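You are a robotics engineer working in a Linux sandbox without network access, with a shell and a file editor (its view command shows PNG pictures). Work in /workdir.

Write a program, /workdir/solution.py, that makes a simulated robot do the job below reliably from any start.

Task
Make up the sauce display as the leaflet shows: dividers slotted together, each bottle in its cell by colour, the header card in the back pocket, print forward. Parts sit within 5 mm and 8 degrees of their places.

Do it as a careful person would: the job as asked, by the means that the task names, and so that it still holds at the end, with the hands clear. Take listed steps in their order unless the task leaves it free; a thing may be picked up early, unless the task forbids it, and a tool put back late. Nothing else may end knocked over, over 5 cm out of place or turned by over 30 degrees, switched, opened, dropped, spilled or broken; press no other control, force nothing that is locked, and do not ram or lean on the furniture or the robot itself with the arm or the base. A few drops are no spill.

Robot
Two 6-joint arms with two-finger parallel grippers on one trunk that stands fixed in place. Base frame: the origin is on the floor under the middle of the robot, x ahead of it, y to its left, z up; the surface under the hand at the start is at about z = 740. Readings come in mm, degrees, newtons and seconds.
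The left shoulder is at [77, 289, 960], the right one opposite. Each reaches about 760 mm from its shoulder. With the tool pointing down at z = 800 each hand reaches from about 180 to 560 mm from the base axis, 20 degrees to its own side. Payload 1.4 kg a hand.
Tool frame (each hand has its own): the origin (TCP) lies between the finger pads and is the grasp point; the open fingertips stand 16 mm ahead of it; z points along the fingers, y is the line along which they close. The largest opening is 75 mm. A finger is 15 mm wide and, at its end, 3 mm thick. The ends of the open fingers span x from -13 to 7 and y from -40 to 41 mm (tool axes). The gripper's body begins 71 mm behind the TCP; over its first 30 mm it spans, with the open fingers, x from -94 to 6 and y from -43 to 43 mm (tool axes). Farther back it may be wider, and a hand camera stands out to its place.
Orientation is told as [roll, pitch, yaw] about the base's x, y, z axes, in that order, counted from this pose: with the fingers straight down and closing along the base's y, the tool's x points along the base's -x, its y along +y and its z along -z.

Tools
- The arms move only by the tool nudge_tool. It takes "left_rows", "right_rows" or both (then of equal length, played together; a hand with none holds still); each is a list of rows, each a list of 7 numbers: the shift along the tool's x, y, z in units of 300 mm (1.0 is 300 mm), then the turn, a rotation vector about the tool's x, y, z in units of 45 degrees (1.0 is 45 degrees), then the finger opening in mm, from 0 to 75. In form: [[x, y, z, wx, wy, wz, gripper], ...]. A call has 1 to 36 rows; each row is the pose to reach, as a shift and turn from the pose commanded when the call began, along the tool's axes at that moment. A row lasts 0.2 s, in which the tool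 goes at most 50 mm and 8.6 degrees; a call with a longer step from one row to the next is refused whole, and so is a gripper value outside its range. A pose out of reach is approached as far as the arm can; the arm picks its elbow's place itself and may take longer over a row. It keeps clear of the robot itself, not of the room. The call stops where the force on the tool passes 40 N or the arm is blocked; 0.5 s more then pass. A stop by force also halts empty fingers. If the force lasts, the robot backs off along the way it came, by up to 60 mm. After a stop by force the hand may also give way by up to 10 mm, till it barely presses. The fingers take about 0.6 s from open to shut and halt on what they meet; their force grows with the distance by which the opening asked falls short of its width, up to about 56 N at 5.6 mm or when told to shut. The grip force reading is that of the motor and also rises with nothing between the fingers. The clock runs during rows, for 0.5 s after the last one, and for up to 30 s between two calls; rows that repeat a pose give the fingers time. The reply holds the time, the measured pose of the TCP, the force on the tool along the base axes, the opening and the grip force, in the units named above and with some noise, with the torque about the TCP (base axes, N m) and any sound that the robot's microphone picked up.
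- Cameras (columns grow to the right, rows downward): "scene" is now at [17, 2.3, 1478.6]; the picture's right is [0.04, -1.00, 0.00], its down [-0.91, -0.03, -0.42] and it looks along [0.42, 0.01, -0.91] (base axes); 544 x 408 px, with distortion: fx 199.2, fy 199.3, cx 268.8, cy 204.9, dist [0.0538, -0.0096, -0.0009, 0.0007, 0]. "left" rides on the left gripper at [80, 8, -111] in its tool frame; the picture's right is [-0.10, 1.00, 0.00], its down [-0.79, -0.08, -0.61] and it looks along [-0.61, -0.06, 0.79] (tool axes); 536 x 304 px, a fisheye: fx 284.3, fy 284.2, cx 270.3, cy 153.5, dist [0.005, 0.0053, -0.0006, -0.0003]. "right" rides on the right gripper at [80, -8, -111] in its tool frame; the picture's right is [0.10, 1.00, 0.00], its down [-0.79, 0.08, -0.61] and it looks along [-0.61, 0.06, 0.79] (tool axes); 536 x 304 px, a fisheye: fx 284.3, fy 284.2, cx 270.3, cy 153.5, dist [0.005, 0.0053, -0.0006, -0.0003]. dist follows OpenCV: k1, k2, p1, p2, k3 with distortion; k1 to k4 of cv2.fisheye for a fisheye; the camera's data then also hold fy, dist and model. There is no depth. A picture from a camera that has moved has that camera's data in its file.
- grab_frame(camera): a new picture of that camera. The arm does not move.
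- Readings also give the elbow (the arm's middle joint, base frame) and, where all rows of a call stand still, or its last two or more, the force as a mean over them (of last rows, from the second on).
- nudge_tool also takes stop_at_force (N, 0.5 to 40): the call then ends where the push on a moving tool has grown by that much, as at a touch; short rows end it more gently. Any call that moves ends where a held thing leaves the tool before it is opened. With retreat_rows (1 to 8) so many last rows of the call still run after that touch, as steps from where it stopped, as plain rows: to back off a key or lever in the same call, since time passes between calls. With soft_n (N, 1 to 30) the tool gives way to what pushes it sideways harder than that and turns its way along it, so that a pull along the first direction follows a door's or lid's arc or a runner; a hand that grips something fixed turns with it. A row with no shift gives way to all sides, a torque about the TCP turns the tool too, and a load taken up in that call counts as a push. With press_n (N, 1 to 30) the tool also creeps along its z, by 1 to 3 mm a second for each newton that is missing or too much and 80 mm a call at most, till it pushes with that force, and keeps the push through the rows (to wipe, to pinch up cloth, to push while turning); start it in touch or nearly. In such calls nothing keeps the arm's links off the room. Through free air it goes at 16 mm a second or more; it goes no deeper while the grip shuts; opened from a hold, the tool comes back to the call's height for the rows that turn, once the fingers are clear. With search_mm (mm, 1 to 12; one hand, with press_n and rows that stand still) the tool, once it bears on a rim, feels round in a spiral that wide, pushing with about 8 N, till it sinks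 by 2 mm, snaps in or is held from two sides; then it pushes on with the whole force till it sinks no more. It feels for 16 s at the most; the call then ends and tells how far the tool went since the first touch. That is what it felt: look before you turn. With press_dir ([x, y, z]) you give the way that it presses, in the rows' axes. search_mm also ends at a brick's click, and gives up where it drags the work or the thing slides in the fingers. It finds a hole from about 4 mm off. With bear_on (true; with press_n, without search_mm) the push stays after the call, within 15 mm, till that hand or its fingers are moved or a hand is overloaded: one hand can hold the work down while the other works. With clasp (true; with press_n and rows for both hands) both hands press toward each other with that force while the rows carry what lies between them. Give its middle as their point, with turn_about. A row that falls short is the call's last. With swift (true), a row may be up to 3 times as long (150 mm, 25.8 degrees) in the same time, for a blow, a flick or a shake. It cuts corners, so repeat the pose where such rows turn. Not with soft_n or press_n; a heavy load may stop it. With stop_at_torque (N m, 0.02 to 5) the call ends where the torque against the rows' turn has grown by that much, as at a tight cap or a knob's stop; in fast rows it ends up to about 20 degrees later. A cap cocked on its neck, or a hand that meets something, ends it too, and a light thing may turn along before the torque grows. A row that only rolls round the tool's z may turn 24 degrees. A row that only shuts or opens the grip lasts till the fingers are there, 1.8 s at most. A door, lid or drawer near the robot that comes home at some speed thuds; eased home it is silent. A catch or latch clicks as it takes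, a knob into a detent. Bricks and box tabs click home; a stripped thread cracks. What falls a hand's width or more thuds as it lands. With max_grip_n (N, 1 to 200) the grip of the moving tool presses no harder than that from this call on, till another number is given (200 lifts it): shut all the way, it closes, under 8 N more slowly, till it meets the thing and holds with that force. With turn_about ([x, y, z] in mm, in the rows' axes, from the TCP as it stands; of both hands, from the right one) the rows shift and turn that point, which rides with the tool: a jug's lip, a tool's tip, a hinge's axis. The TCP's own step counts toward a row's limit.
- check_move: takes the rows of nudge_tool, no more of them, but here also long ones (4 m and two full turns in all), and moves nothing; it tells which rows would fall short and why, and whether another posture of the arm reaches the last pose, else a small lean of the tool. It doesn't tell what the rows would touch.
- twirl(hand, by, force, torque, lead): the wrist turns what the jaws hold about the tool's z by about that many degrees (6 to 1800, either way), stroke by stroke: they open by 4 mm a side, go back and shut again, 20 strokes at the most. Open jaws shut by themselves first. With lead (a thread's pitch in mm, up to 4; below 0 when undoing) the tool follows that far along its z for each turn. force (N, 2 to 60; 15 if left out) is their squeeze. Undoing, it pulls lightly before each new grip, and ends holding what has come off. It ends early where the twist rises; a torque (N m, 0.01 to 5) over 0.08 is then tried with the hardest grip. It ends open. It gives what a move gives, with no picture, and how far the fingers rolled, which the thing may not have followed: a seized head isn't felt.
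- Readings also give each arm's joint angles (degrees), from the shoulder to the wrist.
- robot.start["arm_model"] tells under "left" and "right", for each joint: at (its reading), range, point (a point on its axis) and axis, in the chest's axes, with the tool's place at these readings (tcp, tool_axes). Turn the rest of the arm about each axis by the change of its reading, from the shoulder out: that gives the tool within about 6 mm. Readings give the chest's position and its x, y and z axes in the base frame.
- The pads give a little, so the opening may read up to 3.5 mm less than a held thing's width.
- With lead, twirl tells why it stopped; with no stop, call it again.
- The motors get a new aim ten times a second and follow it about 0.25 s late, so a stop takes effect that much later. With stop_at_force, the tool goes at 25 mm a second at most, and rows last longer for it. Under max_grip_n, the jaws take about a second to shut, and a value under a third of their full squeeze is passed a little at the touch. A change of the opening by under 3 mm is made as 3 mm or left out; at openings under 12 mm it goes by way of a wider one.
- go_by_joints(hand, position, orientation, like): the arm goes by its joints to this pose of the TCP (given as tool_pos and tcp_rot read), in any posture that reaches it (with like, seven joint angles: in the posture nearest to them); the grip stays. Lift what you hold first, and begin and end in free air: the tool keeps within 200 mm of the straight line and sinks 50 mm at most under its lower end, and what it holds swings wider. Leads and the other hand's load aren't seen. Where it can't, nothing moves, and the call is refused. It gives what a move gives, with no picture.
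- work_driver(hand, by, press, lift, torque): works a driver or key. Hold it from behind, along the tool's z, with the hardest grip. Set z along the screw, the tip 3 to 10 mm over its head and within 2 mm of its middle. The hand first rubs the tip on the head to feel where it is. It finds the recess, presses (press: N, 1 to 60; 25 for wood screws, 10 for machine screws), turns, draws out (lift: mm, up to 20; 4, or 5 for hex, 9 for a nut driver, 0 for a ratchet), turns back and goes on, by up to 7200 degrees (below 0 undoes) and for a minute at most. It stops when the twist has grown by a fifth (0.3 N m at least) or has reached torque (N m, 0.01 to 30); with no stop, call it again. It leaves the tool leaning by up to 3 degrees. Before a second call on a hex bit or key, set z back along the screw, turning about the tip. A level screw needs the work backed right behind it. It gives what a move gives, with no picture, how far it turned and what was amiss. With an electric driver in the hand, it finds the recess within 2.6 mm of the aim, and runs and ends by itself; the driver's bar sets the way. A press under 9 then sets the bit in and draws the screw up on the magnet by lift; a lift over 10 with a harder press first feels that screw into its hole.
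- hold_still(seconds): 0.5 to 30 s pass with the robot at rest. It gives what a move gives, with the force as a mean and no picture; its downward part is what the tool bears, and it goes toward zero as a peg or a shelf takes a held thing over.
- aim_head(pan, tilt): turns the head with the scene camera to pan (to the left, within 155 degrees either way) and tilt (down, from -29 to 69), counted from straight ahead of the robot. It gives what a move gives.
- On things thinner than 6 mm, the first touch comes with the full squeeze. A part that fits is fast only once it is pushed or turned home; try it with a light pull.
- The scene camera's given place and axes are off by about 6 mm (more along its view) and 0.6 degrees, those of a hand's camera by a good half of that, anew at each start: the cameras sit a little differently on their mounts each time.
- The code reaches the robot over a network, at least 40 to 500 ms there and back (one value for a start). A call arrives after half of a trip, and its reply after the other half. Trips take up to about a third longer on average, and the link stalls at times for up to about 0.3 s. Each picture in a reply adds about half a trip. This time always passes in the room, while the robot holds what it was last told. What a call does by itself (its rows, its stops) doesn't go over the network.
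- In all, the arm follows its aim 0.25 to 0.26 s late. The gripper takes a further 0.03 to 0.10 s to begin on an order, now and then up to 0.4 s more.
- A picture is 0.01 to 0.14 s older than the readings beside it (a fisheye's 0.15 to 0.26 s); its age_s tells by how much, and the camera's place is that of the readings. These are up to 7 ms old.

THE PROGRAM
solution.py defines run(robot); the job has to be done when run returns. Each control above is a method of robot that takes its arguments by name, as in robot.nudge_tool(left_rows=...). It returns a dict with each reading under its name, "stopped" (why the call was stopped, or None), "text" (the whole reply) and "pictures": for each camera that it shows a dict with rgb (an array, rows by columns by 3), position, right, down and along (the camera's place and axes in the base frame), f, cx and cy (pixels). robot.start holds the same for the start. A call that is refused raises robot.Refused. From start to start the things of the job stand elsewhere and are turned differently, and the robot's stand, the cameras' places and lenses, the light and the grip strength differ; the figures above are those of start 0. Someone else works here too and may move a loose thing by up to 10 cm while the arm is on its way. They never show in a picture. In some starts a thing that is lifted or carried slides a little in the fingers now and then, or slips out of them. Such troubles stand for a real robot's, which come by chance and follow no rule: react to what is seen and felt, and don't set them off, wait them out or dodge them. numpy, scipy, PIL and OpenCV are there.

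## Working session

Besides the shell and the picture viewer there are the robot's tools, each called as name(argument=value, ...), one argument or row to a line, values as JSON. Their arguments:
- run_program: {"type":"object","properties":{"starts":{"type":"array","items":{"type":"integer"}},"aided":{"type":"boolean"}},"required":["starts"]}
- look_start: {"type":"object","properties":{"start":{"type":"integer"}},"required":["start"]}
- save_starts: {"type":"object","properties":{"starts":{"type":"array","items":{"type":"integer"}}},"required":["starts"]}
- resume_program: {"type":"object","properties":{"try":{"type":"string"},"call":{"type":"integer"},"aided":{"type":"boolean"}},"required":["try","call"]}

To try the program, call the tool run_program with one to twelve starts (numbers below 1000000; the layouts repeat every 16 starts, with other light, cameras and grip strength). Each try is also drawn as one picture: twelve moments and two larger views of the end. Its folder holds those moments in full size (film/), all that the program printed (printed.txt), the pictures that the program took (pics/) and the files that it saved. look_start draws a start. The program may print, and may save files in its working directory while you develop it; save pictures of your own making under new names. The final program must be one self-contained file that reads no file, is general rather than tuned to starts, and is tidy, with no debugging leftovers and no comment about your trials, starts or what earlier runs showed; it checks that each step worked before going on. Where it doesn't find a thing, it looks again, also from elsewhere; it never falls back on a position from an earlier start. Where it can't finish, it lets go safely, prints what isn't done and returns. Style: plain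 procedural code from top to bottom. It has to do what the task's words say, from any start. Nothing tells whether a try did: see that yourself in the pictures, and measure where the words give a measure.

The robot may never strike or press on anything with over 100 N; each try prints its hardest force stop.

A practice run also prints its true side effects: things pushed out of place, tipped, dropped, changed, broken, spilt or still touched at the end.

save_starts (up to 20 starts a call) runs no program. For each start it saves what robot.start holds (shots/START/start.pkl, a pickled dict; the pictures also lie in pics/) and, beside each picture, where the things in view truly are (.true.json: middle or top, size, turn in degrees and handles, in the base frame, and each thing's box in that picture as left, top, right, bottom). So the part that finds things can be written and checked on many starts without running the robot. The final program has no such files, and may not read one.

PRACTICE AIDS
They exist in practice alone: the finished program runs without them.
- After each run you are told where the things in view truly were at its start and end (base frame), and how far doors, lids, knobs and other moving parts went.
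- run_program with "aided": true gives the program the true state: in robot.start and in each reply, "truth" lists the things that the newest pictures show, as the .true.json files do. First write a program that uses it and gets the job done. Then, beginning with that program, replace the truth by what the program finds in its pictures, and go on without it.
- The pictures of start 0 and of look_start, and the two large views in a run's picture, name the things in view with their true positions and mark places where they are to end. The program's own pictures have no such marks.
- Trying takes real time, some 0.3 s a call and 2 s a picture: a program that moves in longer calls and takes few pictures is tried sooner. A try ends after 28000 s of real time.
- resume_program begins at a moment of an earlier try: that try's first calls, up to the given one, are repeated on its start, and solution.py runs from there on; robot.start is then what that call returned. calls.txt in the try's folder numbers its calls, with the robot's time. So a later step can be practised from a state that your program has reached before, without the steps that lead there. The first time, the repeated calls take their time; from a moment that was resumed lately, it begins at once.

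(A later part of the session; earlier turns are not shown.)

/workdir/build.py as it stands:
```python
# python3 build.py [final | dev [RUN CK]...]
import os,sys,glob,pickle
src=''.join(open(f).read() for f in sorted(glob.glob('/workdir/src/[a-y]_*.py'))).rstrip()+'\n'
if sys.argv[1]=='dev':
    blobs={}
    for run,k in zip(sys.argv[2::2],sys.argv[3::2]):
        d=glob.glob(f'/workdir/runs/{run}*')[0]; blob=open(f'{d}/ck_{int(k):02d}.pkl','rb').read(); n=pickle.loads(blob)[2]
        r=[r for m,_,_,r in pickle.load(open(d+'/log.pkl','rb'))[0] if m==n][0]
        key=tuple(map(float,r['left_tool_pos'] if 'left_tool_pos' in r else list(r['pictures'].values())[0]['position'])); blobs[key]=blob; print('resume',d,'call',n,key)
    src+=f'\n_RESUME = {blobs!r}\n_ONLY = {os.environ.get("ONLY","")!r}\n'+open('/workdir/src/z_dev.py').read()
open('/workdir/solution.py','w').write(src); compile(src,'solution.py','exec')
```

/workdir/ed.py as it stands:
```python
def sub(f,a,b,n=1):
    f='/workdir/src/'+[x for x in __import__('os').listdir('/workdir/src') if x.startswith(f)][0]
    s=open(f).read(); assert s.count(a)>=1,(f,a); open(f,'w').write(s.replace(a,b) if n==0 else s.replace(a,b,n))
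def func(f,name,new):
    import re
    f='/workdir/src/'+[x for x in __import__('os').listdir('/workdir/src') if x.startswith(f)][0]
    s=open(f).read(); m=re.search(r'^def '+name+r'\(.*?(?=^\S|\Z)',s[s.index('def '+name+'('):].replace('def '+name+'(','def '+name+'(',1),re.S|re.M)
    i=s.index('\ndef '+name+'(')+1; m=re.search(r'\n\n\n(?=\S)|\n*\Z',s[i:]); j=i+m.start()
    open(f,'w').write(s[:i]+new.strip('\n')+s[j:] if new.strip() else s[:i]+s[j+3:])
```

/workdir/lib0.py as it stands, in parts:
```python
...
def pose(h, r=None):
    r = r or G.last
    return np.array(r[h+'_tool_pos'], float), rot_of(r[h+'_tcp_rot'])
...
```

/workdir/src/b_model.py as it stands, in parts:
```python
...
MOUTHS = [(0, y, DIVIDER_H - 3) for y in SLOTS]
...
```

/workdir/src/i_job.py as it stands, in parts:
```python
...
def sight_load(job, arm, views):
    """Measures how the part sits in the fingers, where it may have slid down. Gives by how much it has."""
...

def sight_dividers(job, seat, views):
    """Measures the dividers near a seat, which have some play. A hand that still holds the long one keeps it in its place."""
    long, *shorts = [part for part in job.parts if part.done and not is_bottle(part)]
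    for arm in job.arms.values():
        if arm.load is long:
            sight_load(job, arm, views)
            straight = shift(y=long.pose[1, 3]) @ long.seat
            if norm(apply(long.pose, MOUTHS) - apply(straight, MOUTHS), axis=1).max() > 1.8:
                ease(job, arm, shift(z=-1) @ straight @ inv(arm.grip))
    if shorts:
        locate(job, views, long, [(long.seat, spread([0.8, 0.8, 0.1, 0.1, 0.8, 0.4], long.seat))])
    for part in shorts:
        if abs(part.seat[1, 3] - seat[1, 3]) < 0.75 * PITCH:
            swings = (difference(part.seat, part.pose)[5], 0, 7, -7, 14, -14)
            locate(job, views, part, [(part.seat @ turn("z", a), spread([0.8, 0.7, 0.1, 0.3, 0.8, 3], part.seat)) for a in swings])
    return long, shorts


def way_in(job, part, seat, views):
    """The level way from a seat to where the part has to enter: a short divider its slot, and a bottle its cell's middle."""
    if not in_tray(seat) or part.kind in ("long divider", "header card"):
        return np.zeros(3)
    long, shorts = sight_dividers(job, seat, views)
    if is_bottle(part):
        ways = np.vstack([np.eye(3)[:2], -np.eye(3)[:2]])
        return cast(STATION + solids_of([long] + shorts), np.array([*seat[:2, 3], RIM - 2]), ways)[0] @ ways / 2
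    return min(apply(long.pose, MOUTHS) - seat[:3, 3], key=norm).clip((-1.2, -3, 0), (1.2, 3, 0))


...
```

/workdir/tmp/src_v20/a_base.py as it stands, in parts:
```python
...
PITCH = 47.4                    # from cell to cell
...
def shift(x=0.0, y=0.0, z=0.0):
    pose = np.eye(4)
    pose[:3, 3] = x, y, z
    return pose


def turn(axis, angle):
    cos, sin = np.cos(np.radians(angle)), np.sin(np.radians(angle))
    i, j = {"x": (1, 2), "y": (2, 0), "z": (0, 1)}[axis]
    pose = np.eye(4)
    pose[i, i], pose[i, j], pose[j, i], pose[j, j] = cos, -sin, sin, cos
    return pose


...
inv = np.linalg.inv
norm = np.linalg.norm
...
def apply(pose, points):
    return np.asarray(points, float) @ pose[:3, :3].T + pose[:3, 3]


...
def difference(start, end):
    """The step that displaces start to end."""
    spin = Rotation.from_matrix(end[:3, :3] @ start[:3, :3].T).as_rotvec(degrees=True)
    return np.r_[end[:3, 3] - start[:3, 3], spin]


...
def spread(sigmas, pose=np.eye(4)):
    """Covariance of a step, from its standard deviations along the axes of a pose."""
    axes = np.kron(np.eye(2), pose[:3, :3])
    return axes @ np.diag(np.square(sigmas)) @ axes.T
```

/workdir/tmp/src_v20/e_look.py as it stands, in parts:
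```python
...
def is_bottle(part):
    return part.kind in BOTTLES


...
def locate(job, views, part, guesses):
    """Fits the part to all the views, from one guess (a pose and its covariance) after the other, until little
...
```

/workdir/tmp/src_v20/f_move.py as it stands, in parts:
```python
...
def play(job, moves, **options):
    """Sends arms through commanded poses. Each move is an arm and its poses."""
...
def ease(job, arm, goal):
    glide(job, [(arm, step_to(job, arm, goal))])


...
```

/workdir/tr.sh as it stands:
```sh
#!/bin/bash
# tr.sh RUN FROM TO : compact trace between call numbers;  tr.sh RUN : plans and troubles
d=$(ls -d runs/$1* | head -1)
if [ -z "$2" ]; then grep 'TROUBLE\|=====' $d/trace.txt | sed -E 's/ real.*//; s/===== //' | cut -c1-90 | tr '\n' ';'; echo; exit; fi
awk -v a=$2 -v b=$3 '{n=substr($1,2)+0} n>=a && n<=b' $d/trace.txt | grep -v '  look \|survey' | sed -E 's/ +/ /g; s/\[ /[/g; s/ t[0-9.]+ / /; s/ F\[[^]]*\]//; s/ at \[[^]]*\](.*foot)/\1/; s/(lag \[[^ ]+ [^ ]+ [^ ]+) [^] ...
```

```bash
cd /workdir && cp -r src tmp/src_v21 && ONLY="S[:5]" python3 build.py dev && python3 -c "import solution"
```

```text
(no output)
```

run_program(
  starts=[20,22,88,90,101,106,97,9],
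  aided=true,
)

```text
start 20: the program ran to its end; ended at 534 s after 293 calls; force stops 0; side effects: none; picture: runs/024_start20/film.png
truly, at the start (base frame, mm): long divider middle [335.0, 150.0, 780.0], turned -90.0 degrees; short divider middle [560.0, 400.0, 780.0], turned 0.0 degrees; short divider middle [560.0, 345.0, 780.0], turned 0.0 degrees; short divider middle [560.0, -45.0, 780.0], turned 0.0 degrees; short divider middle [560.0, -100.0, 780.0], turned 0.0 degrees; header card middle [590.0, 150.0, 838.0], turned -90.0 degrees; red sauce bottle middle [390.0, 418.0, 796.0], turned -93.0 degrees; red sauce bottle middle [439.0, 335.0, 796.0], turned -42.0 degrees; green sauce bottle middle [329.0, 366.0, 796.0], turned -92.0 degrees; green sauce bottle middle [397.0, 529.0, 796.0], turned -42.0 degrees; yellow sauce bottle middle [365.0, -102.0, 796.0], turned -44.0 degrees; yellow sauce bottle middle [562.0, 467.0, 796.0], turned -84.0 degrees; green sauce bottle middle [449.0, -19.0, 796.0], turned -61.0 degrees; green sauce bottle middle [551.0, -208.0, 796.0], turned 156.0 degrees; red sauce bottle middle [350.0, -26.0, 796.0], turned 40.0 degrees; red sauce bottle middle [477.0, -173.0, 796.0], turned -80.0 degrees
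truly, at the end (base frame, mm): long divider middle [466.0, 148.0, 784.0], turned -90.0 degrees; short divider middle [465.0, 172.0, 784.0], turned 0.0 degrees; short divider middle [466.0, 219.0, 784.0], turned 0.0 degrees; short divider middle [466.0, 77.0, 784.0], turned 0.0 degrees; short divider middle [466.0, 124.0, 784.0], turned 0.0 degrees; header card middle [590.0, 150.0, 838.0], turned -90.0 degrees; red sauce bottle middle [390.0, 418.0, 796.0], turned -93.0 degrees; red sauce bottle middle [439.0, 335.0, 796.0], turned -42.0 degrees; green sauce bottle middle [329.0, 366.0, 796.0], turned -92.0 degrees; green sauce bottle middle [397.0, 529.0, 796.0], turned -42.0 degrees; yellow sauce bottle middle [304.0, -289.0, 796.0], turned -179.0 degrees; yellow sauce bottle middle [562.0, 467.0, 796.0], turned -84.0 degrees; green sauce bottle middle [449.0, -19.0, 796.0], turned -61.0 degrees; green sauce bottle middle [551.0, -208.0, 796.0], turned 156.0 degrees; red sauce bottle middle [350.0, -26.0, 796.0], turned 40.0 degrees; red sauce bottle middle [477.0, -173.0, 796.0], turned -80.0 degrees

start 22: the program ran to its end; ended at 544 s after 302 calls; force stops 0; side effects: none; picture: runs/024_start22/film.png
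truly, at the start (base frame, mm): long divider middle [435.0, 0.0, 780.0], turned -90.0 degrees; short divider middle [660.0, 250.0, 780.0], turned 0.0 degrees; short divider middle [660.0, 195.0, 780.0], turned 0.0 degrees; short divider middle [660.0, -195.0, 780.0], turned 0.0 degrees; short divider middle [660.0, -250.0, 780.0], turned 0.0 degrees; header card middle [690.0, 0.0, 838.0], turned -90.0 degrees; red sauce bottle middle [394.0, 303.0, 796.0], turned 53.0 degrees; red sauce bottle middle [533.0, 164.0, 796.0], turned -80.0 degrees; green sauce bottle middle [467.0, 169.0, 796.0], turned -64.0 degrees; green sauce bottle middle [534.0, 402.0, 796.0], turned -70.0 degrees; yellow sauce bottle middle [393.0, -307.0, 796.0], turned 13.0 degrees; yellow sauce bottle middle [523.0, 241.0, 796.0], turned -94.0 degrees; green sauce bottle middle [530.0, -181.0, 796.0], turned -136.0 degrees; green sauce bottle middle [522.0, -366.0, 796.0], turned -136.0 degrees; red sauce bottle middle [418.0, -226.0, 796.0], turned -121.0 degrees; red sauce bottle middle [517.0, -302.0, 796.0], turned 90.0 degrees
truly, at the end (base frame, mm): long divider middle [566.0, -2.0, 784.0], turned -90.0 degrees; short divider middle [566.0, 22.0, 784.0], turned 0.0 degrees; short divider middle [566.0, 69.0, 784.0], turned 0.0 degrees; short divider middle [566.0, -25.0, 784.0], turned 0.0 degrees; short divider middle [566.0, -73.0, 784.0], turned 0.0 degrees; header card middle [690.0, 0.0, 838.0], turned -90.0 degrees; red sauce bottle middle [394.0, 303.0, 796.0], turned 53.0 degrees; red sauce bottle middle [533.0, 164.0, 796.0], turned -80.0 degrees; green sauce bottle middle [467.0, 169.0, 796.0], turned -64.0 degrees; green sauce bottle middle [534.0, 402.0, 796.0],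 turned -70.0 degrees; yellow sauce bottle middle [393.0, -307.0, 796.0], turned 13.0 degrees; yellow sauce bottle middle [403.0, 440.0, 796.0], turned -34.0 degrees; green sauce bottle middle [530.0, -181.0, 796.0], turned -136.0 degrees; green sauce bottle middle [522.0, -366.0, 796.0], turned -136.0 degrees; red sauce bottle middle [418.0, -226.0, 796.0], turned -121.0 degrees; red sauce bottle middle [517.0, -302.0, 796.0], turned 90.0 degrees

start 88: the program ran to its end; ended at 657 s after 386 calls; force stops 0; side effects: none; picture: runs/024_start88/film.png
truly, at the start (base frame, mm): long divider middle [385.0, 150.0, 780.0], turned -90.0 degrees; short divider middle [610.0, 400.0, 780.0], turned 0.0 degrees; short divider middle [610.0, 345.0, 780.0], turned 0.0 degrees; short divider middle [610.0, -45.0, 780.0], turned 0.0 degrees; short divider middle [610.0, -100.0, 780.0], turned 0.0 degrees; header card middle [640.0, 150.0, 838.0], turned -90.0 degrees; red sauce bottle middle [457.0, 403.0, 796.0], turned 33.0 degrees; red sauce bottle middle [522.0, 357.0, 796.0], turned -2.0 degrees; green sauce bottle middle [452.0, 324.0, 796.0], turned 87.0 degrees; green sauce bottle middle [362.0, 508.0, 796.0], turned 126.0 degrees; yellow sauce bottle middle [361.0, -152.0, 796.0], turned 150.0 degrees; yellow sauce bottle middle [630.0, 498.0, 796.0], turned -121.0 degrees; green sauce bottle middle [498.0, -44.0, 796.0], turned -87.0 degrees; green sauce bottle middle [581.0, -256.0, 796.0], turned 121.0 degrees; red sauce bottle middle [341.0, 59.0, 796.0], turned 158.0 degrees; red sauce bottle middle [381.0, -57.0, 796.0], turned -62.0 degrees
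truly, at the end (base frame, mm): long divider middle [516.0, 150.0, 784.0], turned -90.0 degrees; short divider middle [517.0, 174.0, 784.0], turned 0.0 degrees; short divider middle [516.0, 221.0, 784.0], turned 0.0 degrees; short divider middle [516.0, 127.0, 784.0], turned 0.0 degrees; short divider middle [517.0, 79.0, 784.0], turned 0.0 degrees; header card middle [640.0, 150.0, 838.0], turned -90.0 degrees; red sauce bottle middle [457.0, 403.0, 796.0], turned 33.0 degrees; red sauce bottle middle [522.0, 357.0, 796.0], turned -2.0 degrees; green sauce bottle middle [452.0, 324.0, 796.0], turned 87.0 degrees; green sauce bottle middle [362.0, 508.0, 796.0], turned 126.0 degrees; yellow sauce bottle middle [361.0, -152.0, 796.0], turned 150.0 degrees; yellow sauce bottle middle [630.0, 498.0, 796.0], turned -121.0 degrees; green sauce bottle middle [495.0, -288.0, 796.0], turned -117.0 degrees; green sauce bottle middle [581.0, -256.0, 796.0], turned 121.0 degrees; red sauce bottle middle [391.0, -294.0, 760.0], turned 146.0 degrees; red sauce bottle middle [475.0, -170.0, 796.0], turned -92.0 degrees
short divider: a move ended early: stopped in row 12 (right hand): the held thing left the tool; the commanded pose is now the measured one

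start 90: the program ran to its end; ended at 505 s after 325 calls; force stops 0; side effects: none; picture: runs/024_start90/film.png
truly, at the start (base frame, mm): long divider middle [335.0, 150.0, 780.0], turned -90.0 degrees; short divider middle [560.0, 400.0, 780.0], turned 0.0 degrees; short divider middle [560.0, 345.0, 780.0], turned 0.0 degrees; short divider middle [560.0, -45.0, 780.0], turned 0.0 degrees; short divider middle [560.0, -100.0, 780.0], turned 0.0 degrees; header card middle [590.0, 150.0, 838.0], turned -90.0 degrees; red sauce bottle middle [313.0, 437.0, 796.0], turned -55.0 degrees; red sauce bottle middle [449.0, 333.0, 796.0], turned 177.0 degrees; green sauce bottle middle [305.0, 321.0, 796.0], turned 55.0 degrees; green sauce bottle middle [418.0, 521.0, 796.0], turned 12.0 degrees; yellow sauce bottle middle [353.0, -114.0, 796.0], turned -117.0 degrees; yellow sauce bottle middle [470.0, 427.0, 796.0], turned -69.0 degrees; green sauce bottle middle [455.0, -31.0, 796.0], turned 168.0 degrees; green sauce bottle middle [523.0, -214.0, 796.0], turned -151.0 degrees; red sauce bottle middle [318.0, -11.0, 796.0], turned 92.0 degrees; red sauce bottle middle [461.0, -121.0, 796.0], turned 107.0 degrees
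truly, at the end (base frame, mm): long divider middle [466.0, 150.0, 784.0], turned -90.0 degrees; short divider middle [466.0, 174.0, 784.0], turned 0.0 degrees; short divider middle [466.0, 221.0, 784.0], turned 0.0 degrees; short divider middle [466.0, 79.0, 784.0], turned 0.0 degrees; short divider middle [467.0, 126.0, 784.0], turned 0.0 degrees; header card middle [590.0, 150.0, 838.0], turned -90.0 degrees; red sauce bottle middle [313.0, 437.0, 796.0], turned -55.0 degrees; red sauce bottle middle [449.0, 333.0, 796.0], turned 177.0 degrees; green sauce bottle middle [305.0, 321.0, 796.0], turned 55.0 degrees; green sauce bottle middle [418.0, 521.0, 796.0], turned 12.0 degrees; yellow sauce bottle middle [425.0, -291.0, 796.0], turned -147.0 degrees; yellow sauce bottle middle [470.0, 427.0, 796.0], turned -69.0 degrees; green sauce bottle middle [304.0, -288.0, 796.0], turned 168.0 degrees; green sauce bottle middle [523.0, -214.0, 796.0], turned -151.0 degrees; red sauce bottle middle [318.0, -11.0, 796.0], turned 92.0 degrees; red sauce bottle middle [461.0, -121.0, 796.0], turned 107.0 degrees

start 101: the program ran to its end; ended at 479 s after 268 calls; force stops 0; side effects: none; picture: runs/024_start101/film.png
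truly, at the start (base frame, mm): long divider middle [385.0, 0.0, 780.0], turned -90.0 degrees; short divider middle [610.0, 250.0, 780.0], turned 0.0 degrees; short divider middle [610.0, 195.0, 780.0], turned 0.0 degrees; short divider middle [610.0, -195.0, 780.0], turned 0.0 degrees; short divider middle [610.0, -250.0, 780.0], turned 0.0 degrees; header card middle [640.0, 0.0, 838.0], turned -90.0 degrees; red sauce bottle middle [345.0, 232.0, 796.0], turned 69.0 degrees; red sauce bottle middle [487.0, 163.0, 796.0], turned -155.0 degrees; green sauce bottle middle [380.0, 160.0, 796.0], turned 133.0 degrees; green sauce bottle middle [420.0, 296.0, 796.0], turned 122.0 degrees; yellow sauce bottle middle [415.0, -309.0, 796.0], turned -175.0 degrees; yellow sauce bottle middle [515.0, 304.0, 796.0], turned -47.0 degrees; green sauce bottle middle [515.0, -202.0, 796.0], turned -50.0 degrees; green sauce bottle middle [613.0, -308.0, 796.0], turned -174.0 degrees; red sauce bottle middle [386.0, -187.0, 796.0], turned -77.0 degrees; red sauce bottle middle [511.0, -314.0, 796.0], turned -103.0 degrees
truly, at the end (base frame, mm): long divider middle [516.0, 0.0, 784.0], turned -90.0 degrees; short divider middle [516.0, 23.0, 784.0], turned 1.0 degrees; short divider middle [516.0, 70.0, 784.0], turned 0.0 degrees; short divider middle [516.0, -24.0, 784.0], turned 0.0 degrees; short divider middle [516.0, -72.0, 784.0], turned 0.0 degrees; header card middle [640.0, 0.0, 838.0], turned -90.0 degrees; red sauce bottle middle [345.0, 232.0, 796.0], turned 69.0 degrees; red sauce bottle middle [487.0, 163.0, 796.0], turned -155.0 degrees; green sauce bottle middle [380.0, 160.0, 796.0], turned 133.0 degrees; green sauce bottle middle [420.0, 296.0, 796.0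], turned 122.0 degrees; yellow sauce bottle middle [415.0, -309.0, 796.0], turned -175.0 degrees; yellow sauce bottle middle [515.0, 304.0, 796.0], turned -47.0 degrees; green sauce bottle middle [515.0, -202.0, 796.0], turned -50.0 degrees; green sauce bottle middle [613.0, -308.0, 796.0], turned -174.0 degrees; red sauce bottle middle [386.0, -187.0, 796.0], turned -77.0 degrees; red sauce bottle middle [511.0, -314.0, 796.0], turned -103.0 degrees

start 106: the program ran to its end; ended at 605 s after 350 calls; force stops 0; side effects: none; picture: runs/024_start106/film.png
truly, at the start (base frame, mm): long divider middle [335.0, 150.0, 780.0], turned -90.0 degrees; short divider middle [560.0, 400.0, 780.0], turned 0.0 degrees; short divider middle [560.0, 345.0, 780.0], turned 0.0 degrees; short divider middle [560.0, -45.0, 780.0], turned 0.0 degrees; short divider middle [560.0, -100.0, 780.0], turned 0.0 degrees; header card middle [590.0, 150.0, 838.0], turned -90.0 degrees; red sauce bottle middle [313.0, 437.0, 796.0], turned -55.0 degrees; red sauce bottle middle [449.0, 333.0, 796.0], turned 177.0 degrees; green sauce bottle middle [305.0, 321.0, 796.0], turned 55.0 degrees; green sauce bottle middle [418.0, 521.0, 796.0], turned 12.0 degrees; yellow sauce bottle middle [353.0, -114.0, 796.0], turned -117.0 degrees; yellow sauce bottle middle [470.0, 427.0, 796.0], turned -69.0 degrees; green sauce bottle middle [455.0, -31.0, 796.0], turned 168.0 degrees; green sauce bottle middle [523.0, -214.0, 796.0], turned -151.0 degrees; red sauce bottle middle [318.0, -11.0, 796.0], turned 92.0 degrees; red sauce bottle middle [461.0, -121.0, 796.0], turned 107.0 degrees
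truly, at the end (base frame, mm): long divider middle [466.0, 150.0, 784.0], turned -90.0 degrees; short divider middle [467.0, 173.0, 784.0], turned 0.0 degrees; short divider middle [466.0, 220.0, 784.0], turned 0.0 degrees; short divider middle [467.0, 78.0, 784.0], turned 0.0 degrees; short divider middle [466.0, 126.0, 784.0], turned 0.0 degrees; header card middle [590.0, 150.0, 838.0], turned -90.0 degrees; red sauce bottle middle [313.0, 437.0, 796.0], turned -55.0 degrees; red sauce bottle middle [449.0, 333.0, 796.0], turned 177.0 degrees; green sauce bottle middle [305.0, 321.0, 796.0], turned 55.0 degrees; green sauce bottle middle [418.0, 521.0, 796.0], turned 12.0 degrees; yellow sauce bottle middle [353.0, -114.0, 796.0], turned -117.0 degrees; yellow sauce bottle middle [470.0, 427.0, 796.0], turned -69.0 degrees; green sauce bottle middle [455.0, -31.0, 796.0], turned 168.0 degrees; green sauce bottle middle [523.0, -214.0, 796.0], turned -151.0 degrees; red sauce bottle middle [318.0, -11.0, 796.0], turned 92.0 degrees; red sauce bottle middle [461.0, -121.0, 796.0], turned 107.0 degrees

start 97: the program ran to its end; ended at 529 s after 318 calls; force stops 0; side effects: none; picture: runs/024_start97/film.png
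truly, at the start (base frame, mm): long divider middle [385.0, 100.0, 780.0], turned -90.0 degrees; short divider middle [610.0, 350.0, 780.0], turned 0.0 degrees; short divider middle [610.0, 295.0, 780.0], turned 0.0 degrees; short divider middle [610.0, -95.0, 780.0], turned 0.0 degrees; short divider middle [610.0, -150.0, 780.0], turned 0.0 degrees; header card middle [640.0, 100.0, 838.0], turned -90.0 degrees; red sauce bottle middle [474.0, 348.0, 796.0], turned -64.0 degrees; red sauce bottle middle [506.0, 263.0, 796.0], turned 13.0 degrees; green sauce bottle middle [364.0, 317.0, 796.0], turned 65.0 degrees; green sauce bottle middle [356.0, 393.0, 796.0], turned 178.0 degrees; yellow sauce bottle middle [399.0, -196.0, 796.0], turned 3.0 degrees; yellow sauce bottle middle [626.0, 415.0, 796.0], turned 153.0 degrees; green sauce bottle middle [442.0, -79.0, 796.0], turned 85.0 degrees; green sauce bottle middle [603.0, -233.0, 796.0], turned -145.0 degrees; red sauce bottle middle [349.0, -85.0, 796.0], turned -168.0 degrees; red sauce bottle middle [517.0, -102.0, 796.0], turned -72.0 degrees
truly, at the end (base frame, mm): long divider middle [515.0, 100.0, 784.0], turned -90.0 degrees; short divider middle [515.0, 124.0, 784.0], turned 0.0 degrees; short divider middle [515.0, 171.0, 784.0], turned 0.0 degrees; short divider middle [516.0, 77.0, 784.0], turned 0.0 degrees; short divider middle [516.0, 29.0, 784.0], turned 0.0 degrees; header card middle [640.0, 100.0, 838.0], turned -90.0 degrees; red sauce bottle middle [474.0, 348.0, 796.0], turned -64.0 degrees; red sauce bottle middle [506.0, 263.0, 796.0], turned 13.0 degrees; green sauce bottle middle [364.0, 317.0, 796.0], turned 65.0 degrees; green sauce bottle middle [356.0, 393.0, 796.0],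 turned 178.0 degrees; yellow sauce bottle middle [399.0, -196.0, 796.0], turned 3.0 degrees; yellow sauce bottle middle [626.0, 415.0, 796.0], turned 153.0 degrees; green sauce bottle middle [354.0, -318.0, 796.0], turned 55.0 degrees; green sauce bottle middle [603.0, -233.0, 796.0], turned -145.0 degrees; red sauce bottle middle [349.0, -85.0, 796.0], turned -168.0 degrees; red sauce bottle middle [475.0, -341.0, 796.0], turned -73.0 degrees

start 9: the program ran to its end; ended at 509 s after 322 calls; force stops 0; side effects: none; picture: runs/024_start9/film.png
truly, at the start (base frame, mm): long divider middle [385.0, -50.0, 780.0], turned -90.0 degrees; short divider middle [610.0, 200.0, 780.0], turned 0.0 degrees; short divider middle [610.0, 145.0, 780.0], turned 0.0 degrees; short divider middle [610.0, -245.0, 780.0], turned 0.0 degrees; short divider middle [610.0, -300.0, 780.0], turned 0.0 degrees; header card middle [640.0, -50.0, 838.0], turned -90.0 degrees; red sauce bottle middle [447.0, 126.0, 796.0], turned -101.0 degrees; red sauce bottle middle [521.0, 143.0, 796.0], turned 114.0 degrees; green sauce bottle middle [351.0, 147.0, 796.0], turned 131.0 degrees; green sauce bottle middle [406.0, 244.0, 796.0], turned 118.0 degrees; yellow sauce bottle middle [456.0, -406.0, 796.0], turned 62.0 degrees; yellow sauce bottle middle [548.0, 239.0, 796.0], turned -91.0 degrees; green sauce bottle middle [485.0, -256.0, 796.0], turned -57.0 degrees; green sauce bottle middle [591.0, -354.0, 796.0], turned -120.0 degrees; red sauce bottle middle [395.0, -239.0, 796.0], turned -179.0 degrees; red sauce bottle middle [421.0, -327.0, 796.0], turned -104.0 degrees
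truly, at the end (base frame, mm): long divider middle [516.0, -50.0, 784.0], turned -90.0 degrees; short divider middle [516.0, -27.0, 784.0], turned 0.0 degrees; short divider middle [516.0, 21.0, 784.0], turned 0.0 degrees; short divider middle [516.0, -121.0, 784.0], turned 0.0 degrees; short divider middle [516.0, -73.0, 784.0], turned 0.0 degrees; header card middle [640.0, -50.0, 838.0], turned -90.0 degrees; red sauce bottle middle [447.0, 126.0, 796.0], turned -101.0 degrees; red sauce bottle middle [521.0, 143.0, 796.0], turned 114.0 degrees; green sauce bottle middle [351.0, 147.0, 796.0], turned 131.0 degrees; green sauce bottle middle [406.0, 244.0, 796.0], turned 118.0 degrees; yellow sauce bottle middle [456.0, -406.0, 796.0], turned 62.0 degrees; yellow sauce bottle middle [478.0, 392.0, 796.0], turned -31.0 degrees; green sauce bottle middle [485.0, -256.0, 796.0], turned -57.0 degrees; green sauce bottle middle [351.0, -487.0, 796.0], turned -120.0 degrees; red sauce bottle middle [395.0, -239.0, 796.0], turned -179.0 degrees; red sauce bottle middle [421.0, -327.0, 796.0], turned -104.0 degrees
```

```bash
cd /workdir && ALL=1 python3 t58.py 024 && for s in 20 22 88 90 101 106 97 9; do echo -n "$s: "; d=runs/024_start$s; grep 'TROUBLE' $d/trace.txt | cut -c1-100 | tr '\n' ';'; echo; done
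```

```text
024_start101  ck2R z9 dx0.0 dy-1.2 lag-5; ck3L z10 dx-1.1 dy-1.0 lag-4; ck4R z10 dx-0.8 dy-0.7 lag-4; ck5L z10 dx0.2 dy1.3 lag-3;
024_start106  ck2L z9 dx2.4 dy-0.3 lag-6; ck2R z58 dx1.6 dy2.2 lag-11; ck2R z58 dx1.8 dy0.3 lag-8; ck2L z10 dx-2.2 dy1.4 lag-8; ck3L z11 dx-0.1 dy-0.5 lag-2; ck4R z11 dx-0.8 dy-1.7 lag-3; ck5L z10 dx-0.5 dy0.4 lag-6;
024_start20  ck2R z10 dx0.8 dy-0.1 lag-8; ck3L z10 dx-0.4 dy0.1 lag-4; ck4R z10 dx-0.6 dy0.0 lag-4; ck5L z10 dx0.2 dy-0.7 lag-5;
024_start22  ck2L z10 dx0.5 dy0.2 lag-7; ck3L z10 dx-0.4 dy-0.8 lag-4; ck4R z10 dx-0.7 dy-0.3 lag-6; ck5L z10 dx0.6 dy-0.4 lag-4;
024_start88  ck2R z57 dx1.9 dy1.1 lag-8; ck2R z9 dx-0.9 dy-0.3 lag-5; ck3L z9 dx-1.1 dy0.0 lag-8; ck4R z10 dx-0.9 dy-0.7 lag-6; ck5L z9 dx-0.8 dy1.1 lag-8;
024_start9  ck2L z10 dx-0.1 dy-0.1 lag-7; ck3R z11 dx0.8 dy0.1 lag-7; ck4L z9 dx-0.4 dy0.7 lag-5; ck5R z11 dx-0.3 dy0.7 lag-3;
024_start90  ck2R z10 dx-0.5 dy0.1 lag-5; ck3L z10 dx0.1 dy-0.7 lag-2; ck4R z10 dx0.3 dy0.4 lag-7; ck5L z9 dx0.1 dy-0.6 lag-3;
024_start97  ck2R z10 dx0.9 dy-2.6 lag-4; ck3L z9 dx0.5 dy-0.9 lag-5; ck4R z10 dx-0.2 dy0.2 lag-6; ck5L z9 dx-1.2 dy-0.9 lag-4;
20: 
22: 
88: [79] TROUBLE a move ended early: stopped in row 12 (right hand): the held thing left the tool; the c;
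90: 
101: 
106: 
97: 
9: 
```

```bash
cd /workdir && grep -n '=====\|plan\|-- lower' runs/024_start106/trace.txt | cut -c1-170 | head -30
```

```text
33:[30] ===== ck 1 long divider real 80s
37:[33] plan long divider left cost 1.25 hold [  0.  -94.8  59. ] tilt 15 angle 180 skew 0 part [-130.    0.    6.] seat [0.  0.  9.5]
59:[48] -- lower
87:[69] ===== ck 2 short divider real 181s
88:[69] plan short divider right cost 1.70 hold [  0. -30.  59.] tilt 28 angle 180 skew 0 part [  95. -195.    6.] seat [  0.  -72.2   9.5]
116:[89] -- lower
161:[124] -- lower
193:[147] -- lower
224:[169] -- lower
268:[202] ===== ck 3 short divider real 719s
274:[207] plan short divider left cost 1.09 hold [  0. -30.  59.] tilt 28 angle 180 skew 0 part [ 95. 195.   6.] seat [ 0.  69.4  9.5]
296:[222] -- lower
333:[249] ===== ck 4 short divider real 851s
338:[253] plan short divider right cost 3.04 hold [  0. -30.  59.] tilt 34 angle 180 skew 0 part [  95. -250.    6.] seat [  0.  -24.4   9.5]
361:[269] -- lower
397:[295] ===== ck 5 short divider real 969s
401:[299] plan short divider left cost 1.55 hold [  0. -30.  59.] tilt 22 angle 180 skew 0 part [ 95. 250.   6.] seat [ 0.  23.3  9.5]
424:[315] -- lower
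```

```bash
cd /workdir && W=170 ./tr.sh 024_start106 84 202
```

```text
[84] R n5 lag [0.9 1.1 -0.9] gap 2.2 foot [-135.8 -41.7 38.2]
[86] part  R21/1.00 L36/0.94 foot [-136.3 -42.5 35.5] up [0.7 0.5] yaw -0 e [-1. -0.2 -0.5] tilt 0 yaw 0.0
[87] R n7 lag [0.6 -1.3 6.4] gap 2.2 foot [-159.6 -84.3 150.8]
[88] R n7 lag [1.8 0.9 -1.6] gap 2.2 foot [-36. -109. 176.9]
[89] R n5 lag [4.1 0.9 -2.8] gap 2.2 foot [-3.6 -73.6 107.5]
[89] -- lower
[91] part  NO R3/1.00 L0/0.00 foot [-4.6 -73.4 107.3] up [-0.2 0.4] yaw 15 e [-0.7 -0.1 -0.7] tilt 1 yaw 15.0
[91] cell  R152/0.91 L8/0.25 foot [-1.6 -1.2 9.6] up [-0.2 -0. ] yaw -90 e [-0.7 0.8 -0.4] tilt 0 yaw -90.0
[92] L n3 lag [0.8 -0.7 -6.] gap 2.2 foot [-1.3 -0.8 9.3]
[92] offset [-1.2 0.2 0. ]
[93] R n3 lag [3.6 -0.2 -3.2] gap 2.2 foot [-0.6 -70.9 102.3]
[94] R n3 lag [0.7 -2.1 -5.6] gap 2.2 foot [2.2 -69.6 99.4]
[95] R n3 lag [-0.5 -0.7 -1.8] gap 2.2 foot [-0.3 -73.3 90. ]
[97] part  NO R8/0.50 L0/0.00 R8/0.50 L0/0.00 R8/0.50 L0/0.00 R5/0.20 L0/0.00 R4/0.25 L0/0.00 R10/0.20 L0/0.00 foot [-1. -72.8 89.8] up [0.3 -0. ] yaw 15 e [-0.8 0.2 -0.2
[97] cell  R136/0.90 L7/0.43 foot [-1.6 -1.1 9.7] up [-0.1 0.1] yaw -90 e [-0.6 0.9 -0.3] tilt 0 yaw -90.0
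[98] L n3 lag [1.5 -0.3 -7.3] gap 2.2 foot [-1.1 -1. 9.7]
[98] offset [-0.9 0.1 0. ]
[99] R n3 lag [-1.1 -0.9 -3.6] gap 2.2 foot [-0.3 -71.6 86.1]
[100] R n3 lag [-0.2 0.2 -1.2] gap 2.2 foot [-1.9 -73.3 78.2]
[101] R n3 lag [0.6 0.4 -3.8] gap 2.2 foot [-1.6 -72.3 75.4]
[102] R n3 lag [-0.2 -0.8 -4.5] gap 2.2 foot [-0. -70.7 70.6]
[103] R n3 lag [-0.2 -1.4 -2.8] gap 2.2 foot [-0.8 -71.5 63.3]
[104] R n3 lag [-0.4 -1.4 -2.8] gap 2.2 foot [-0.7 -72.1 57.9]
[105] R n3 lag [-0.7 -2. -5.] gap 2.2 foot [-0.6 -71.6 55.7]
[106] R n5 lag [-1.3 -1.4 -4.7] gap 2.2 foot [0.2 -72.4 50. ]
[107] R n4 lag [-2.4 -1.1 -4.4] gap 2.2 foot [0.5 -72.9 48.3]
[108] R n3 lag [-3.7 -0.8 -5.8] gap 2.2 foot [0.8 -72.5 44.4]
[109] R n4 lag [-4.7 -1.5 -9.6] gap 2.2 foot [0.8 -71.1 39.4]
[110] R n4 lag [-4.5 -1.6 -7.4] gap 2.2 foot [0.6 -71.1 28.4]
[111] R n4 lag [-4. -1.3 -7.5] gap 2.2 foot [0.5 -71.5 19.6]
[112] R n3 lag [-4.2 -1.1 -11.5] gap 2.2 foot [0.8 -71.6 18.2]
[113] R n3 lag [-4.4 -1. -15.7] gap 2.2 foot [1.1 -71.8 17. ]
[115] part  NO R1/1.00 L0/0.00 foot [2. -72.2 17.1] up [-0.4 -0.2] yaw -0 e [0.7 0.6 2.1] tilt 3 yaw 0.0
[116] R n12 lag [-0.7 1.5 0.5] gap 2.2 foot [2.3 -72.5 118. ]
[116] -- show_load
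[117] R n5 lag [-0.4 1.4 2.6] gap 2.2 foot [-31.3 -111.1 146.1]
[118] R n7 lag [1.2 2.2 2.7] gap 2.2 foot [-159.2 -86.1 105.4]
[119] R n5 lag [2.2 2.5 -0.8] gap 2.2 foot [-137.7 -42.4 38.1]
[121] part  R22/0.86 L39/0.74 foot [-139.4 -43.4 36.3] up [1.8 0.1] yaw -0 e [-0.3 -0.4 1.3] tilt 3 yaw 0.0
[122] R n7 lag [-0.8 -0.3 3.8] gap 2.2 foot [-161.5 -86.1 154. ]
[123] R n7 lag [4.2 -1. -1.4] gap 2.2 foot [-38.6 -106.5 176.5]
[124] R n5 lag [2.9 2.1 -1.5] gap 2.2 foot [-2.9 -73.9 106. ]
[124] -- lower
[126] part  NO R3/0.67 L0/0.00 foot [-4.2 -73.4 106. ] up [-0.1 0.1] yaw 15 e [-0.3 -0.4 1. ] tilt 1 yaw 15.0
[126] cell  R136/0.92 L8/0.50 foot [0.4 -1.4 9.9] up [0.1 0.1] yaw -90 e [-0.5 -0.4 -0.1] tilt 0 yaw -90.0
[126] offset [0.6 -0.2 0. ]
[127] R n3 lag [2.2 1. -1.3] gap 2.2 foot [1.7 -71.3 100.3]
[128] R n3 lag [0. -0.8 -2.8] gap 2.2 foot [2.9 -70.7 96.3]
[129] R n3 lag [0.4 -1.9 -0.5] gap 2.2 foot [-0.2 -71.2 88.4]
[131] part  NO R2/1.00 L0/0.00 foot [-0.2 -71.2 88.1] up [0.4 0. ] yaw 15 e [-0.9 -0.2 1.1] tilt 2 yaw 15.0
[131] cell  R138/0.91 L8/0.38 foot [0.6 -1.5 9.9] up [0. 0.] yaw -90 e [-0.4 0.5 -0.1] tilt 0 yaw -90.0
[131] offset [0.7 -0.4 0. ]
[132] R n3 lag [1.7 -0.9 2.9] gap 2.2 foot [-1.1 -73.7 79. ]
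[133] R n3 lag [1.1 -0.9 1.8] gap 2.2 foot [1.5 -72.6 78.1]
[134] R n3 lag [0.8 -0.9 -0.2] gap 2.2 foot [2. -72.5 74.8]
[135] R n3 lag [1.1 0.4 2.1] gap 2.2 foot [0.6 -73.9 67.1]
[136] R n3 lag [1. 0.6 -2.3] gap 2.2 foot [0.9 -72.6 66.1]
[137] R n3 lag [0.3 -0.2 -4.9] gap 2.2 foot [1.7 -71.7 63.2]
[138] R n3 lag [-0.8 -1.3 -6.6] gap 2.2 foot [2.2 -71.2 59.6]
[139] R n3 lag [-1.7 -3. -10.6] gap 2.2 foot [2.2 -70.4 58.5]
[140] R n8 lag [0.7 1.1 5.8] gap 2.2 foot [1.1 -71.4 112.6]
[140] -- show_load
[141] R n6 lag [-0.9 -0.3 3.3] gap 2.2 foot [-32.3 -106.6 180.1]
[142] R n9 lag [-3.2 -0.1 -4.] gap 2.2 foot [-131.7 -39.3 41.6]
[144] part  R23/1.00 L35/0.77 foot [-131. -40.4 40.3] up [0.7 -0.3] yaw 0 e [-0.6 0.4 0.3] tilt 1 yaw 0.0
[145] R n7 lag [-0.1 -0.7 5.4] gap 2.2 foot [-154.6 -82.6 156.3]
[146] R n7 lag [3.1 1.6 0.2] gap 2.2 foot [-38.4 -109.1 174.4]
[147] R n5 lag [2.2 0.9 3.1] gap 2.2 foot [-2.7 -72.5 101. ]
[147] -- lower
[149] part  NO R2/1.00 L0/0.00 foot [-4. -71.9 101. ] up [-0.2 0.2] yaw 15 e [-1.1 0.3 1. ] tilt 0 yaw 15.0
[149] cell  R138/0.91 L8/0.50 foot [1.5 -1.5 9.8] up [-0.1 0. ] yaw -90 e [-0.5 0.5 -0.2] tilt 0 yaw -90.0
[149] offset [1.2 -0.4 0. ]
[150] R n4 lag [3.1 1.3 -0.2] gap 2.2 foot [2. -74.1 98.8]
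[151] R n3 lag [1.1 -1. -4.] gap 2.2 foot [5.5 -70.9 97.4]
[152] R n3 lag [1.1 -0.4 -0.9] gap 2.2 foot [3. -74.5 88.8]
[154] part  NO R6/0.33 L0/0.00 R5/0.40 L0/0.00 R6/0.50 L0/0.00 R5/0.60 L0/0.00 R7/0.43 L0/0.00 R7/0.43 L0/0.00 foot [2.7 -74.1 88.6] up [0.1 0.1] yaw 15 e [-1.3 -0.1 0.6]
[154] cell  R128/0.92 L8/0.38 foot [1.5 -1.5 9.9] up [-0.2 0.1] yaw -90 e [-0.6 0.6 -0.1] tilt 0 yaw -90.0
[154] offset [1.2 -0.3 0. ]
[155] R n3 lag [0.5 -1.2 -4.4] gap 2.2 foot [3.8 -72.7 86.6]
[156] R n3 lag [1.3 -0.8 -0.9] gap 2.2 foot [2.2 -74.3 77.6]
[157] R n3 lag [0.6 -1.5 -2.6] gap 2.2 foot [3.7 -73.1 73.7]
[158] R n3 lag [-1. -2.4 -3.9] gap 2.2 foot [4.7 -72.5 69.6]
[159] R n3 lag [-0.5 -3.4 -1.2] gap 2.2 foot [2.7 -72.3 61.5]
[160] R n3 lag [0.4 -4.6 -4.5] gap 2.2 foot [2.1 -72. 59.4]
[161] R n3 lag [-0.4 -4.3 -8.4] gap 2.2 foot [3.2 -72.2 58.1]
[162] R n8 lag [-0.1 0.1 5.1] gap 2.2 foot [3.2 -72.3 113.4]
[162] -- show_load
[163] R n6 lag [-2.5 -1.1 3.7] gap 2.2 foot [-29. -107.3 180.2]
[164] R n9 lag [0.9 -1.3 -4.4] gap 2.2 foot [-135.5 -38.1 41.9]
[166] part  R23/0.96 L37/0.95 foot [-134.9 -39.1 40.2] up [0.6 -0.4] yaw 0 e [-0.5 -0.3 -0.8] tilt 1 yaw 0.0
[167] R n7 lag [0.8 1.8 4.3] gap 2.2 foot [-159. -84.4 157.3]
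[168] R n7 lag [0.6 0.8 -0.7] gap 2.2 foot [-35.7 -108.3 175.5]
[169] R n5 lag [3.1 0.1 -1.3] gap 2.2 foot [-3.9 -71.9 105.4]
[169] -- lower
[171] part  NO R4/0.75 L0/0.00 foot [-5.1 -71.3 105.2] up [0.1 0.4] yaw 15 e [-1. -0. 0.2] tilt 0 yaw 15.0
[171] cell  R137/0.93 L8/0.38 foot [1.9 -1.7 10. ] up [-0.2 0.1] yaw -90 e [-1.2 0.4 0. ] tilt 0 yaw -90.0
[172] L n3 lag [-2.4 1.1 -8.4] gap 2.2 foot [1.6 -2.8 10. ]
[172] offset [1.2 -1.5 0. ]
[173] R n3 lag [1.2 -2.2 -4.1] gap 2.2 foot [1.8 -69.7 102.7]
[174] R n3 lag [1.1 -2. -1.4] gap 2.2 foot [-0.5 -72.7 94.6]
[175] R n3 lag [1.2 -1.4 -1.9] gap 2.2 foot [-0.7 -73. 89.6]
[177] part  NO R2/0.50 L0/0.00 R2/0.50 L0/0.00 R6/0.50 L0/0.00 R3/0.33 L0/0.00 R6/0.33 L0/0.00 R7/0.43 L0/0.00 foot [-1.2 -72.5 89.5] up [0. 0.] yaw 15 e [-1.2 0.5 -0.5] 
[177] cell  R134/0.90 L8/0.50 foot [1.9 -1.8 10.1] up [-0.2 0.1] yaw -90 e [-1.2 0.3 0.1] tilt 0 yaw -90.0
[178] L n3 lag [-4. 0.8 -9.6] gap 2.2 foot [2.1 -1.7 10. ]
[178] offset [1.2 -0.4 0. ]
[179] R n3 lag [0.9 -0.7 -2.3] gap 2.2 foot [-0.5 -72. 84.4]
[180] R n3 lag [-0.1 -1.7 -4.7] gap 2.2 foot [0.5 -70.2 81.3]
[181] R n3 lag [0.4 -1. -1.3] gap 2.2 foot [-1.2 -72.3 75.9]
[182] R n3 lag [0. 0.6 -1.] gap 2.2 foot [-0.1 -73.1 70.1]
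[183] R n3 lag [-0. -0. -5.1] gap 2.2 foot [-0.1 -70.6 68.9]
[184] R n3 lag [-1. -0.3 -5.1] gap 2.2 foot [0.9 -70.5 63.6]
[185] R n3 lag [-1.5 -1. -4.6] gap 2.2 foot [0.3 -70.6 57.8]
[186] R n3 lag [-2.5 -1.1 -6.5] gap 2.2 foot [0.7 -71. 55.5]
[187] R n5 lag [-1.3 -1.2 -2.7] gap 2.2 foot [-2.2 -71.7 46. ]
[188] R n4 lag [0.2 -1. -0.9] gap 2.2 foot [-2.4 -71.7 46.5]
[189] R n3 lag [0.2 -1. -3.6] gap 2.2 foot [-0.4 -71.4 43.7]
[190] R n4 lag [0.6 -1.6 -6.] gap 2.2 foot [-0.7 -70.9 37.2]
[191] R n4 lag [0.2 -0.9 -8.2] gap 2.2 foot [0.2 -71.7 30.6]
[192] R n4 lag [1. -1.3 -6.] gap 2.2 foot [-0.5 -71.9 19.4]
[193] R n3 lag [0.2 -0.8 -3.2] gap 2.2 foot [0.5 -72.6 11.3]
[194] R n3 lag [0.6 -1. -5.1] gap 2.2 foot [0.1 -72.4 10.1]
[196] part  NO R1/1.00 L0/0.00 foot [0.8 -72.4 10.1] up [-0.3 0. ] yaw -0 e [-0.4 0.6 -0.9] tilt 1 yaw 0.0
[196] -- let_go
[197] R n2 at [-27.6 -72.2 71.5] lag [-0.1 -1.1 -4.] gap 18.2 
[198] R n7 at [-29. -73.2 112. ] lag [1.2 1.4 4.8] gap 18.2 
[198] -- let_go
[199] L n2 at [1.8 93.6 68.1] lag [-4.2 0.2 -10.] gap 18.2 
[200] L n7 at [-0. 94.5 108.3] lag [1.5 -1.2 4.8] gap 18.2 
[202] part  R38/0.89 L5/0.80 foot [0.6 -72.3 10.1] up [0. 0.1] yaw -0 e [-1.4 0.8 0.1] tilt 0 yaw 0.0
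[202] ===== ck 3  real 719s
```

```bash
cd /workdir && cat ed.py && cat > e6.py <<'EOF'
from ed import *
func('i','sight_dividers','''def straighten(job, arm):
    """Brings the long divider, which the hand still holds in the tray, back to the tray's middle line."""
    long = arm.load
    straight = shift(y=long.pose[1, 3]) @ long.seat
    for allowed in (1.6, 1.2, 1.2, 1.2):
        if norm(apply(long.pose, MOUTHS) - apply(straight, MOUTHS), axis=1).max() < allowed:
            return
        ease(job, arm, straight @ inv(arm.grip))


def sight_dividers(job, seat, views):
    """Measures the dividers near a seat, which have some play. Gives the long one and the short ones."""
    long, *shorts = [part for part in job.parts if part.done and not is_bottle(part)]
    for arm in job.arms.values():
        if arm.load is long:
            sight_load(job, arm, views)
            straighten(job, arm)
    if shorts:
        locate(job, views, long, [(long.seat, spread([0.8, 0.8, 0.1, 0.1, 0.8, 0.4], long.seat))])
    for part in shorts:
        if abs(part.seat[1, 3] - seat[1, 3]) < 0.75 * PITCH:
            swings = (difference(part.seat, part.pose)[5], 0, 7, -7, 14, -14)
            locate(job, views, part, [(part.seat @ turn("z", a), spread([0.8, 0.7, 0.1, 0.3, 0.8, 3], part.seat)) for a in swings])
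    return long, shorts
''')
sub('i','.clip((-1.2, -3, 0), (1.2, 3, 0))','.clip((-0.4, -3, 0), (0.4, 3, 0))')
EOF
python3 e6.py && sed -n '/^def straighten/,/^def lower/p' src/i_job.py
```

```text
def sub(f,a,b,n=1):
    f='/workdir/src/'+[x for x in __import__('os').listdir('/workdir/src') if x.startswith(f)][0]
    s=open(f).read(); assert s.count(a)>=1,(f,a); open(f,'w').write(s.replace(a,b) if n==0 else s.replace(a,b,n))
def func(f,name,new):
    import re
    f='/workdir/src/'+[x for x in __import__('os').listdir('/workdir/src') if x.startswith(f)][0]
    s=open(f).read(); m=re.search(r'^def '+name+r'\(.*?(?=^\S|\Z)',s[s.index('def '+name+'('):].replace('def '+name+'(','def '+name+'(',1),re.S|re.M)
    i=s.index('\ndef '+name+'(')+1; m=re.search(r'\n\n\n(?=\S)|\n*\Z',s[i:]); j=i+m.start()
    open(f,'w').write(s[:i]+new.strip('\n')+s[j:] if new.strip() else s[:i]+s[j+3:])
def straighten(job, arm):
    """Brings the long divider, which the hand still holds in the tray, back to the tray's middle line."""
    long = arm.load
    straight = shift(y=long.pose[1, 3]) @ long.seat
    for allowed in (1.6, 1.2, 1.2, 1.2):
        if norm(apply(long.pose, MOUTHS) - apply(straight, MOUTHS), axis=1).max() < allowed:
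            return
        ease(job, arm, straight @ inv(arm.grip))


def sight_dividers(job, seat, views):
    """Measures the dividers near a seat, which have some play. Gives the long one and the short ones."""
    long, *shorts = [part for part in job.parts if part.done and not is_bottle(part)]
    for arm in job.arms.values():
        if arm.load is long:
            sight_load(job, arm, views)
            straighten(job, arm)
    if shorts:
        locate(job, views, long, [(long.seat, spread([0.8, 0.8, 0.1, 0.1, 0.8, 0.4], long.seat))])
    for part in shorts:
        if abs(part.seat[1, 3] - seat[1, 3]) < 0.75 * PITCH:
            swings = (difference(part.seat, part.pose)[5], 0, 7, -7, 14, -14)
            locate(job, views, part, [(part.seat @ turn("z", a), spread([0.8, 0.7, 0.1, 0.3, 0.8, 3], part.seat)) for a in swings])
    return long, shorts


def way_in(job, part, seat, views):
    """The level way from a seat to where the part has to enter: a short divider its slot, and a bottle its cell's middle."""
    if not in_tray(seat) or part.kind in ("long divider", "header card"):
        return np.zeros(3)
    long, shorts = sight_dividers(job, seat, views)
    if is_bottle(part):
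        ways = np.vstack([np.eye(3)[:2], -np.eye(3)[:2]])
        return cast(STATION + solids_of([long] + shorts), np.array([*seat[:2, 3], RIM - 2]), ways)[0] @ ways / 2
    return min(apply(long.pose, MOUTHS) - seat[:3, 3], key=norm).clip((-0.4, -3, 0), (0.4, 3, 0))


def lower(job, arm, seat, nudge):
```

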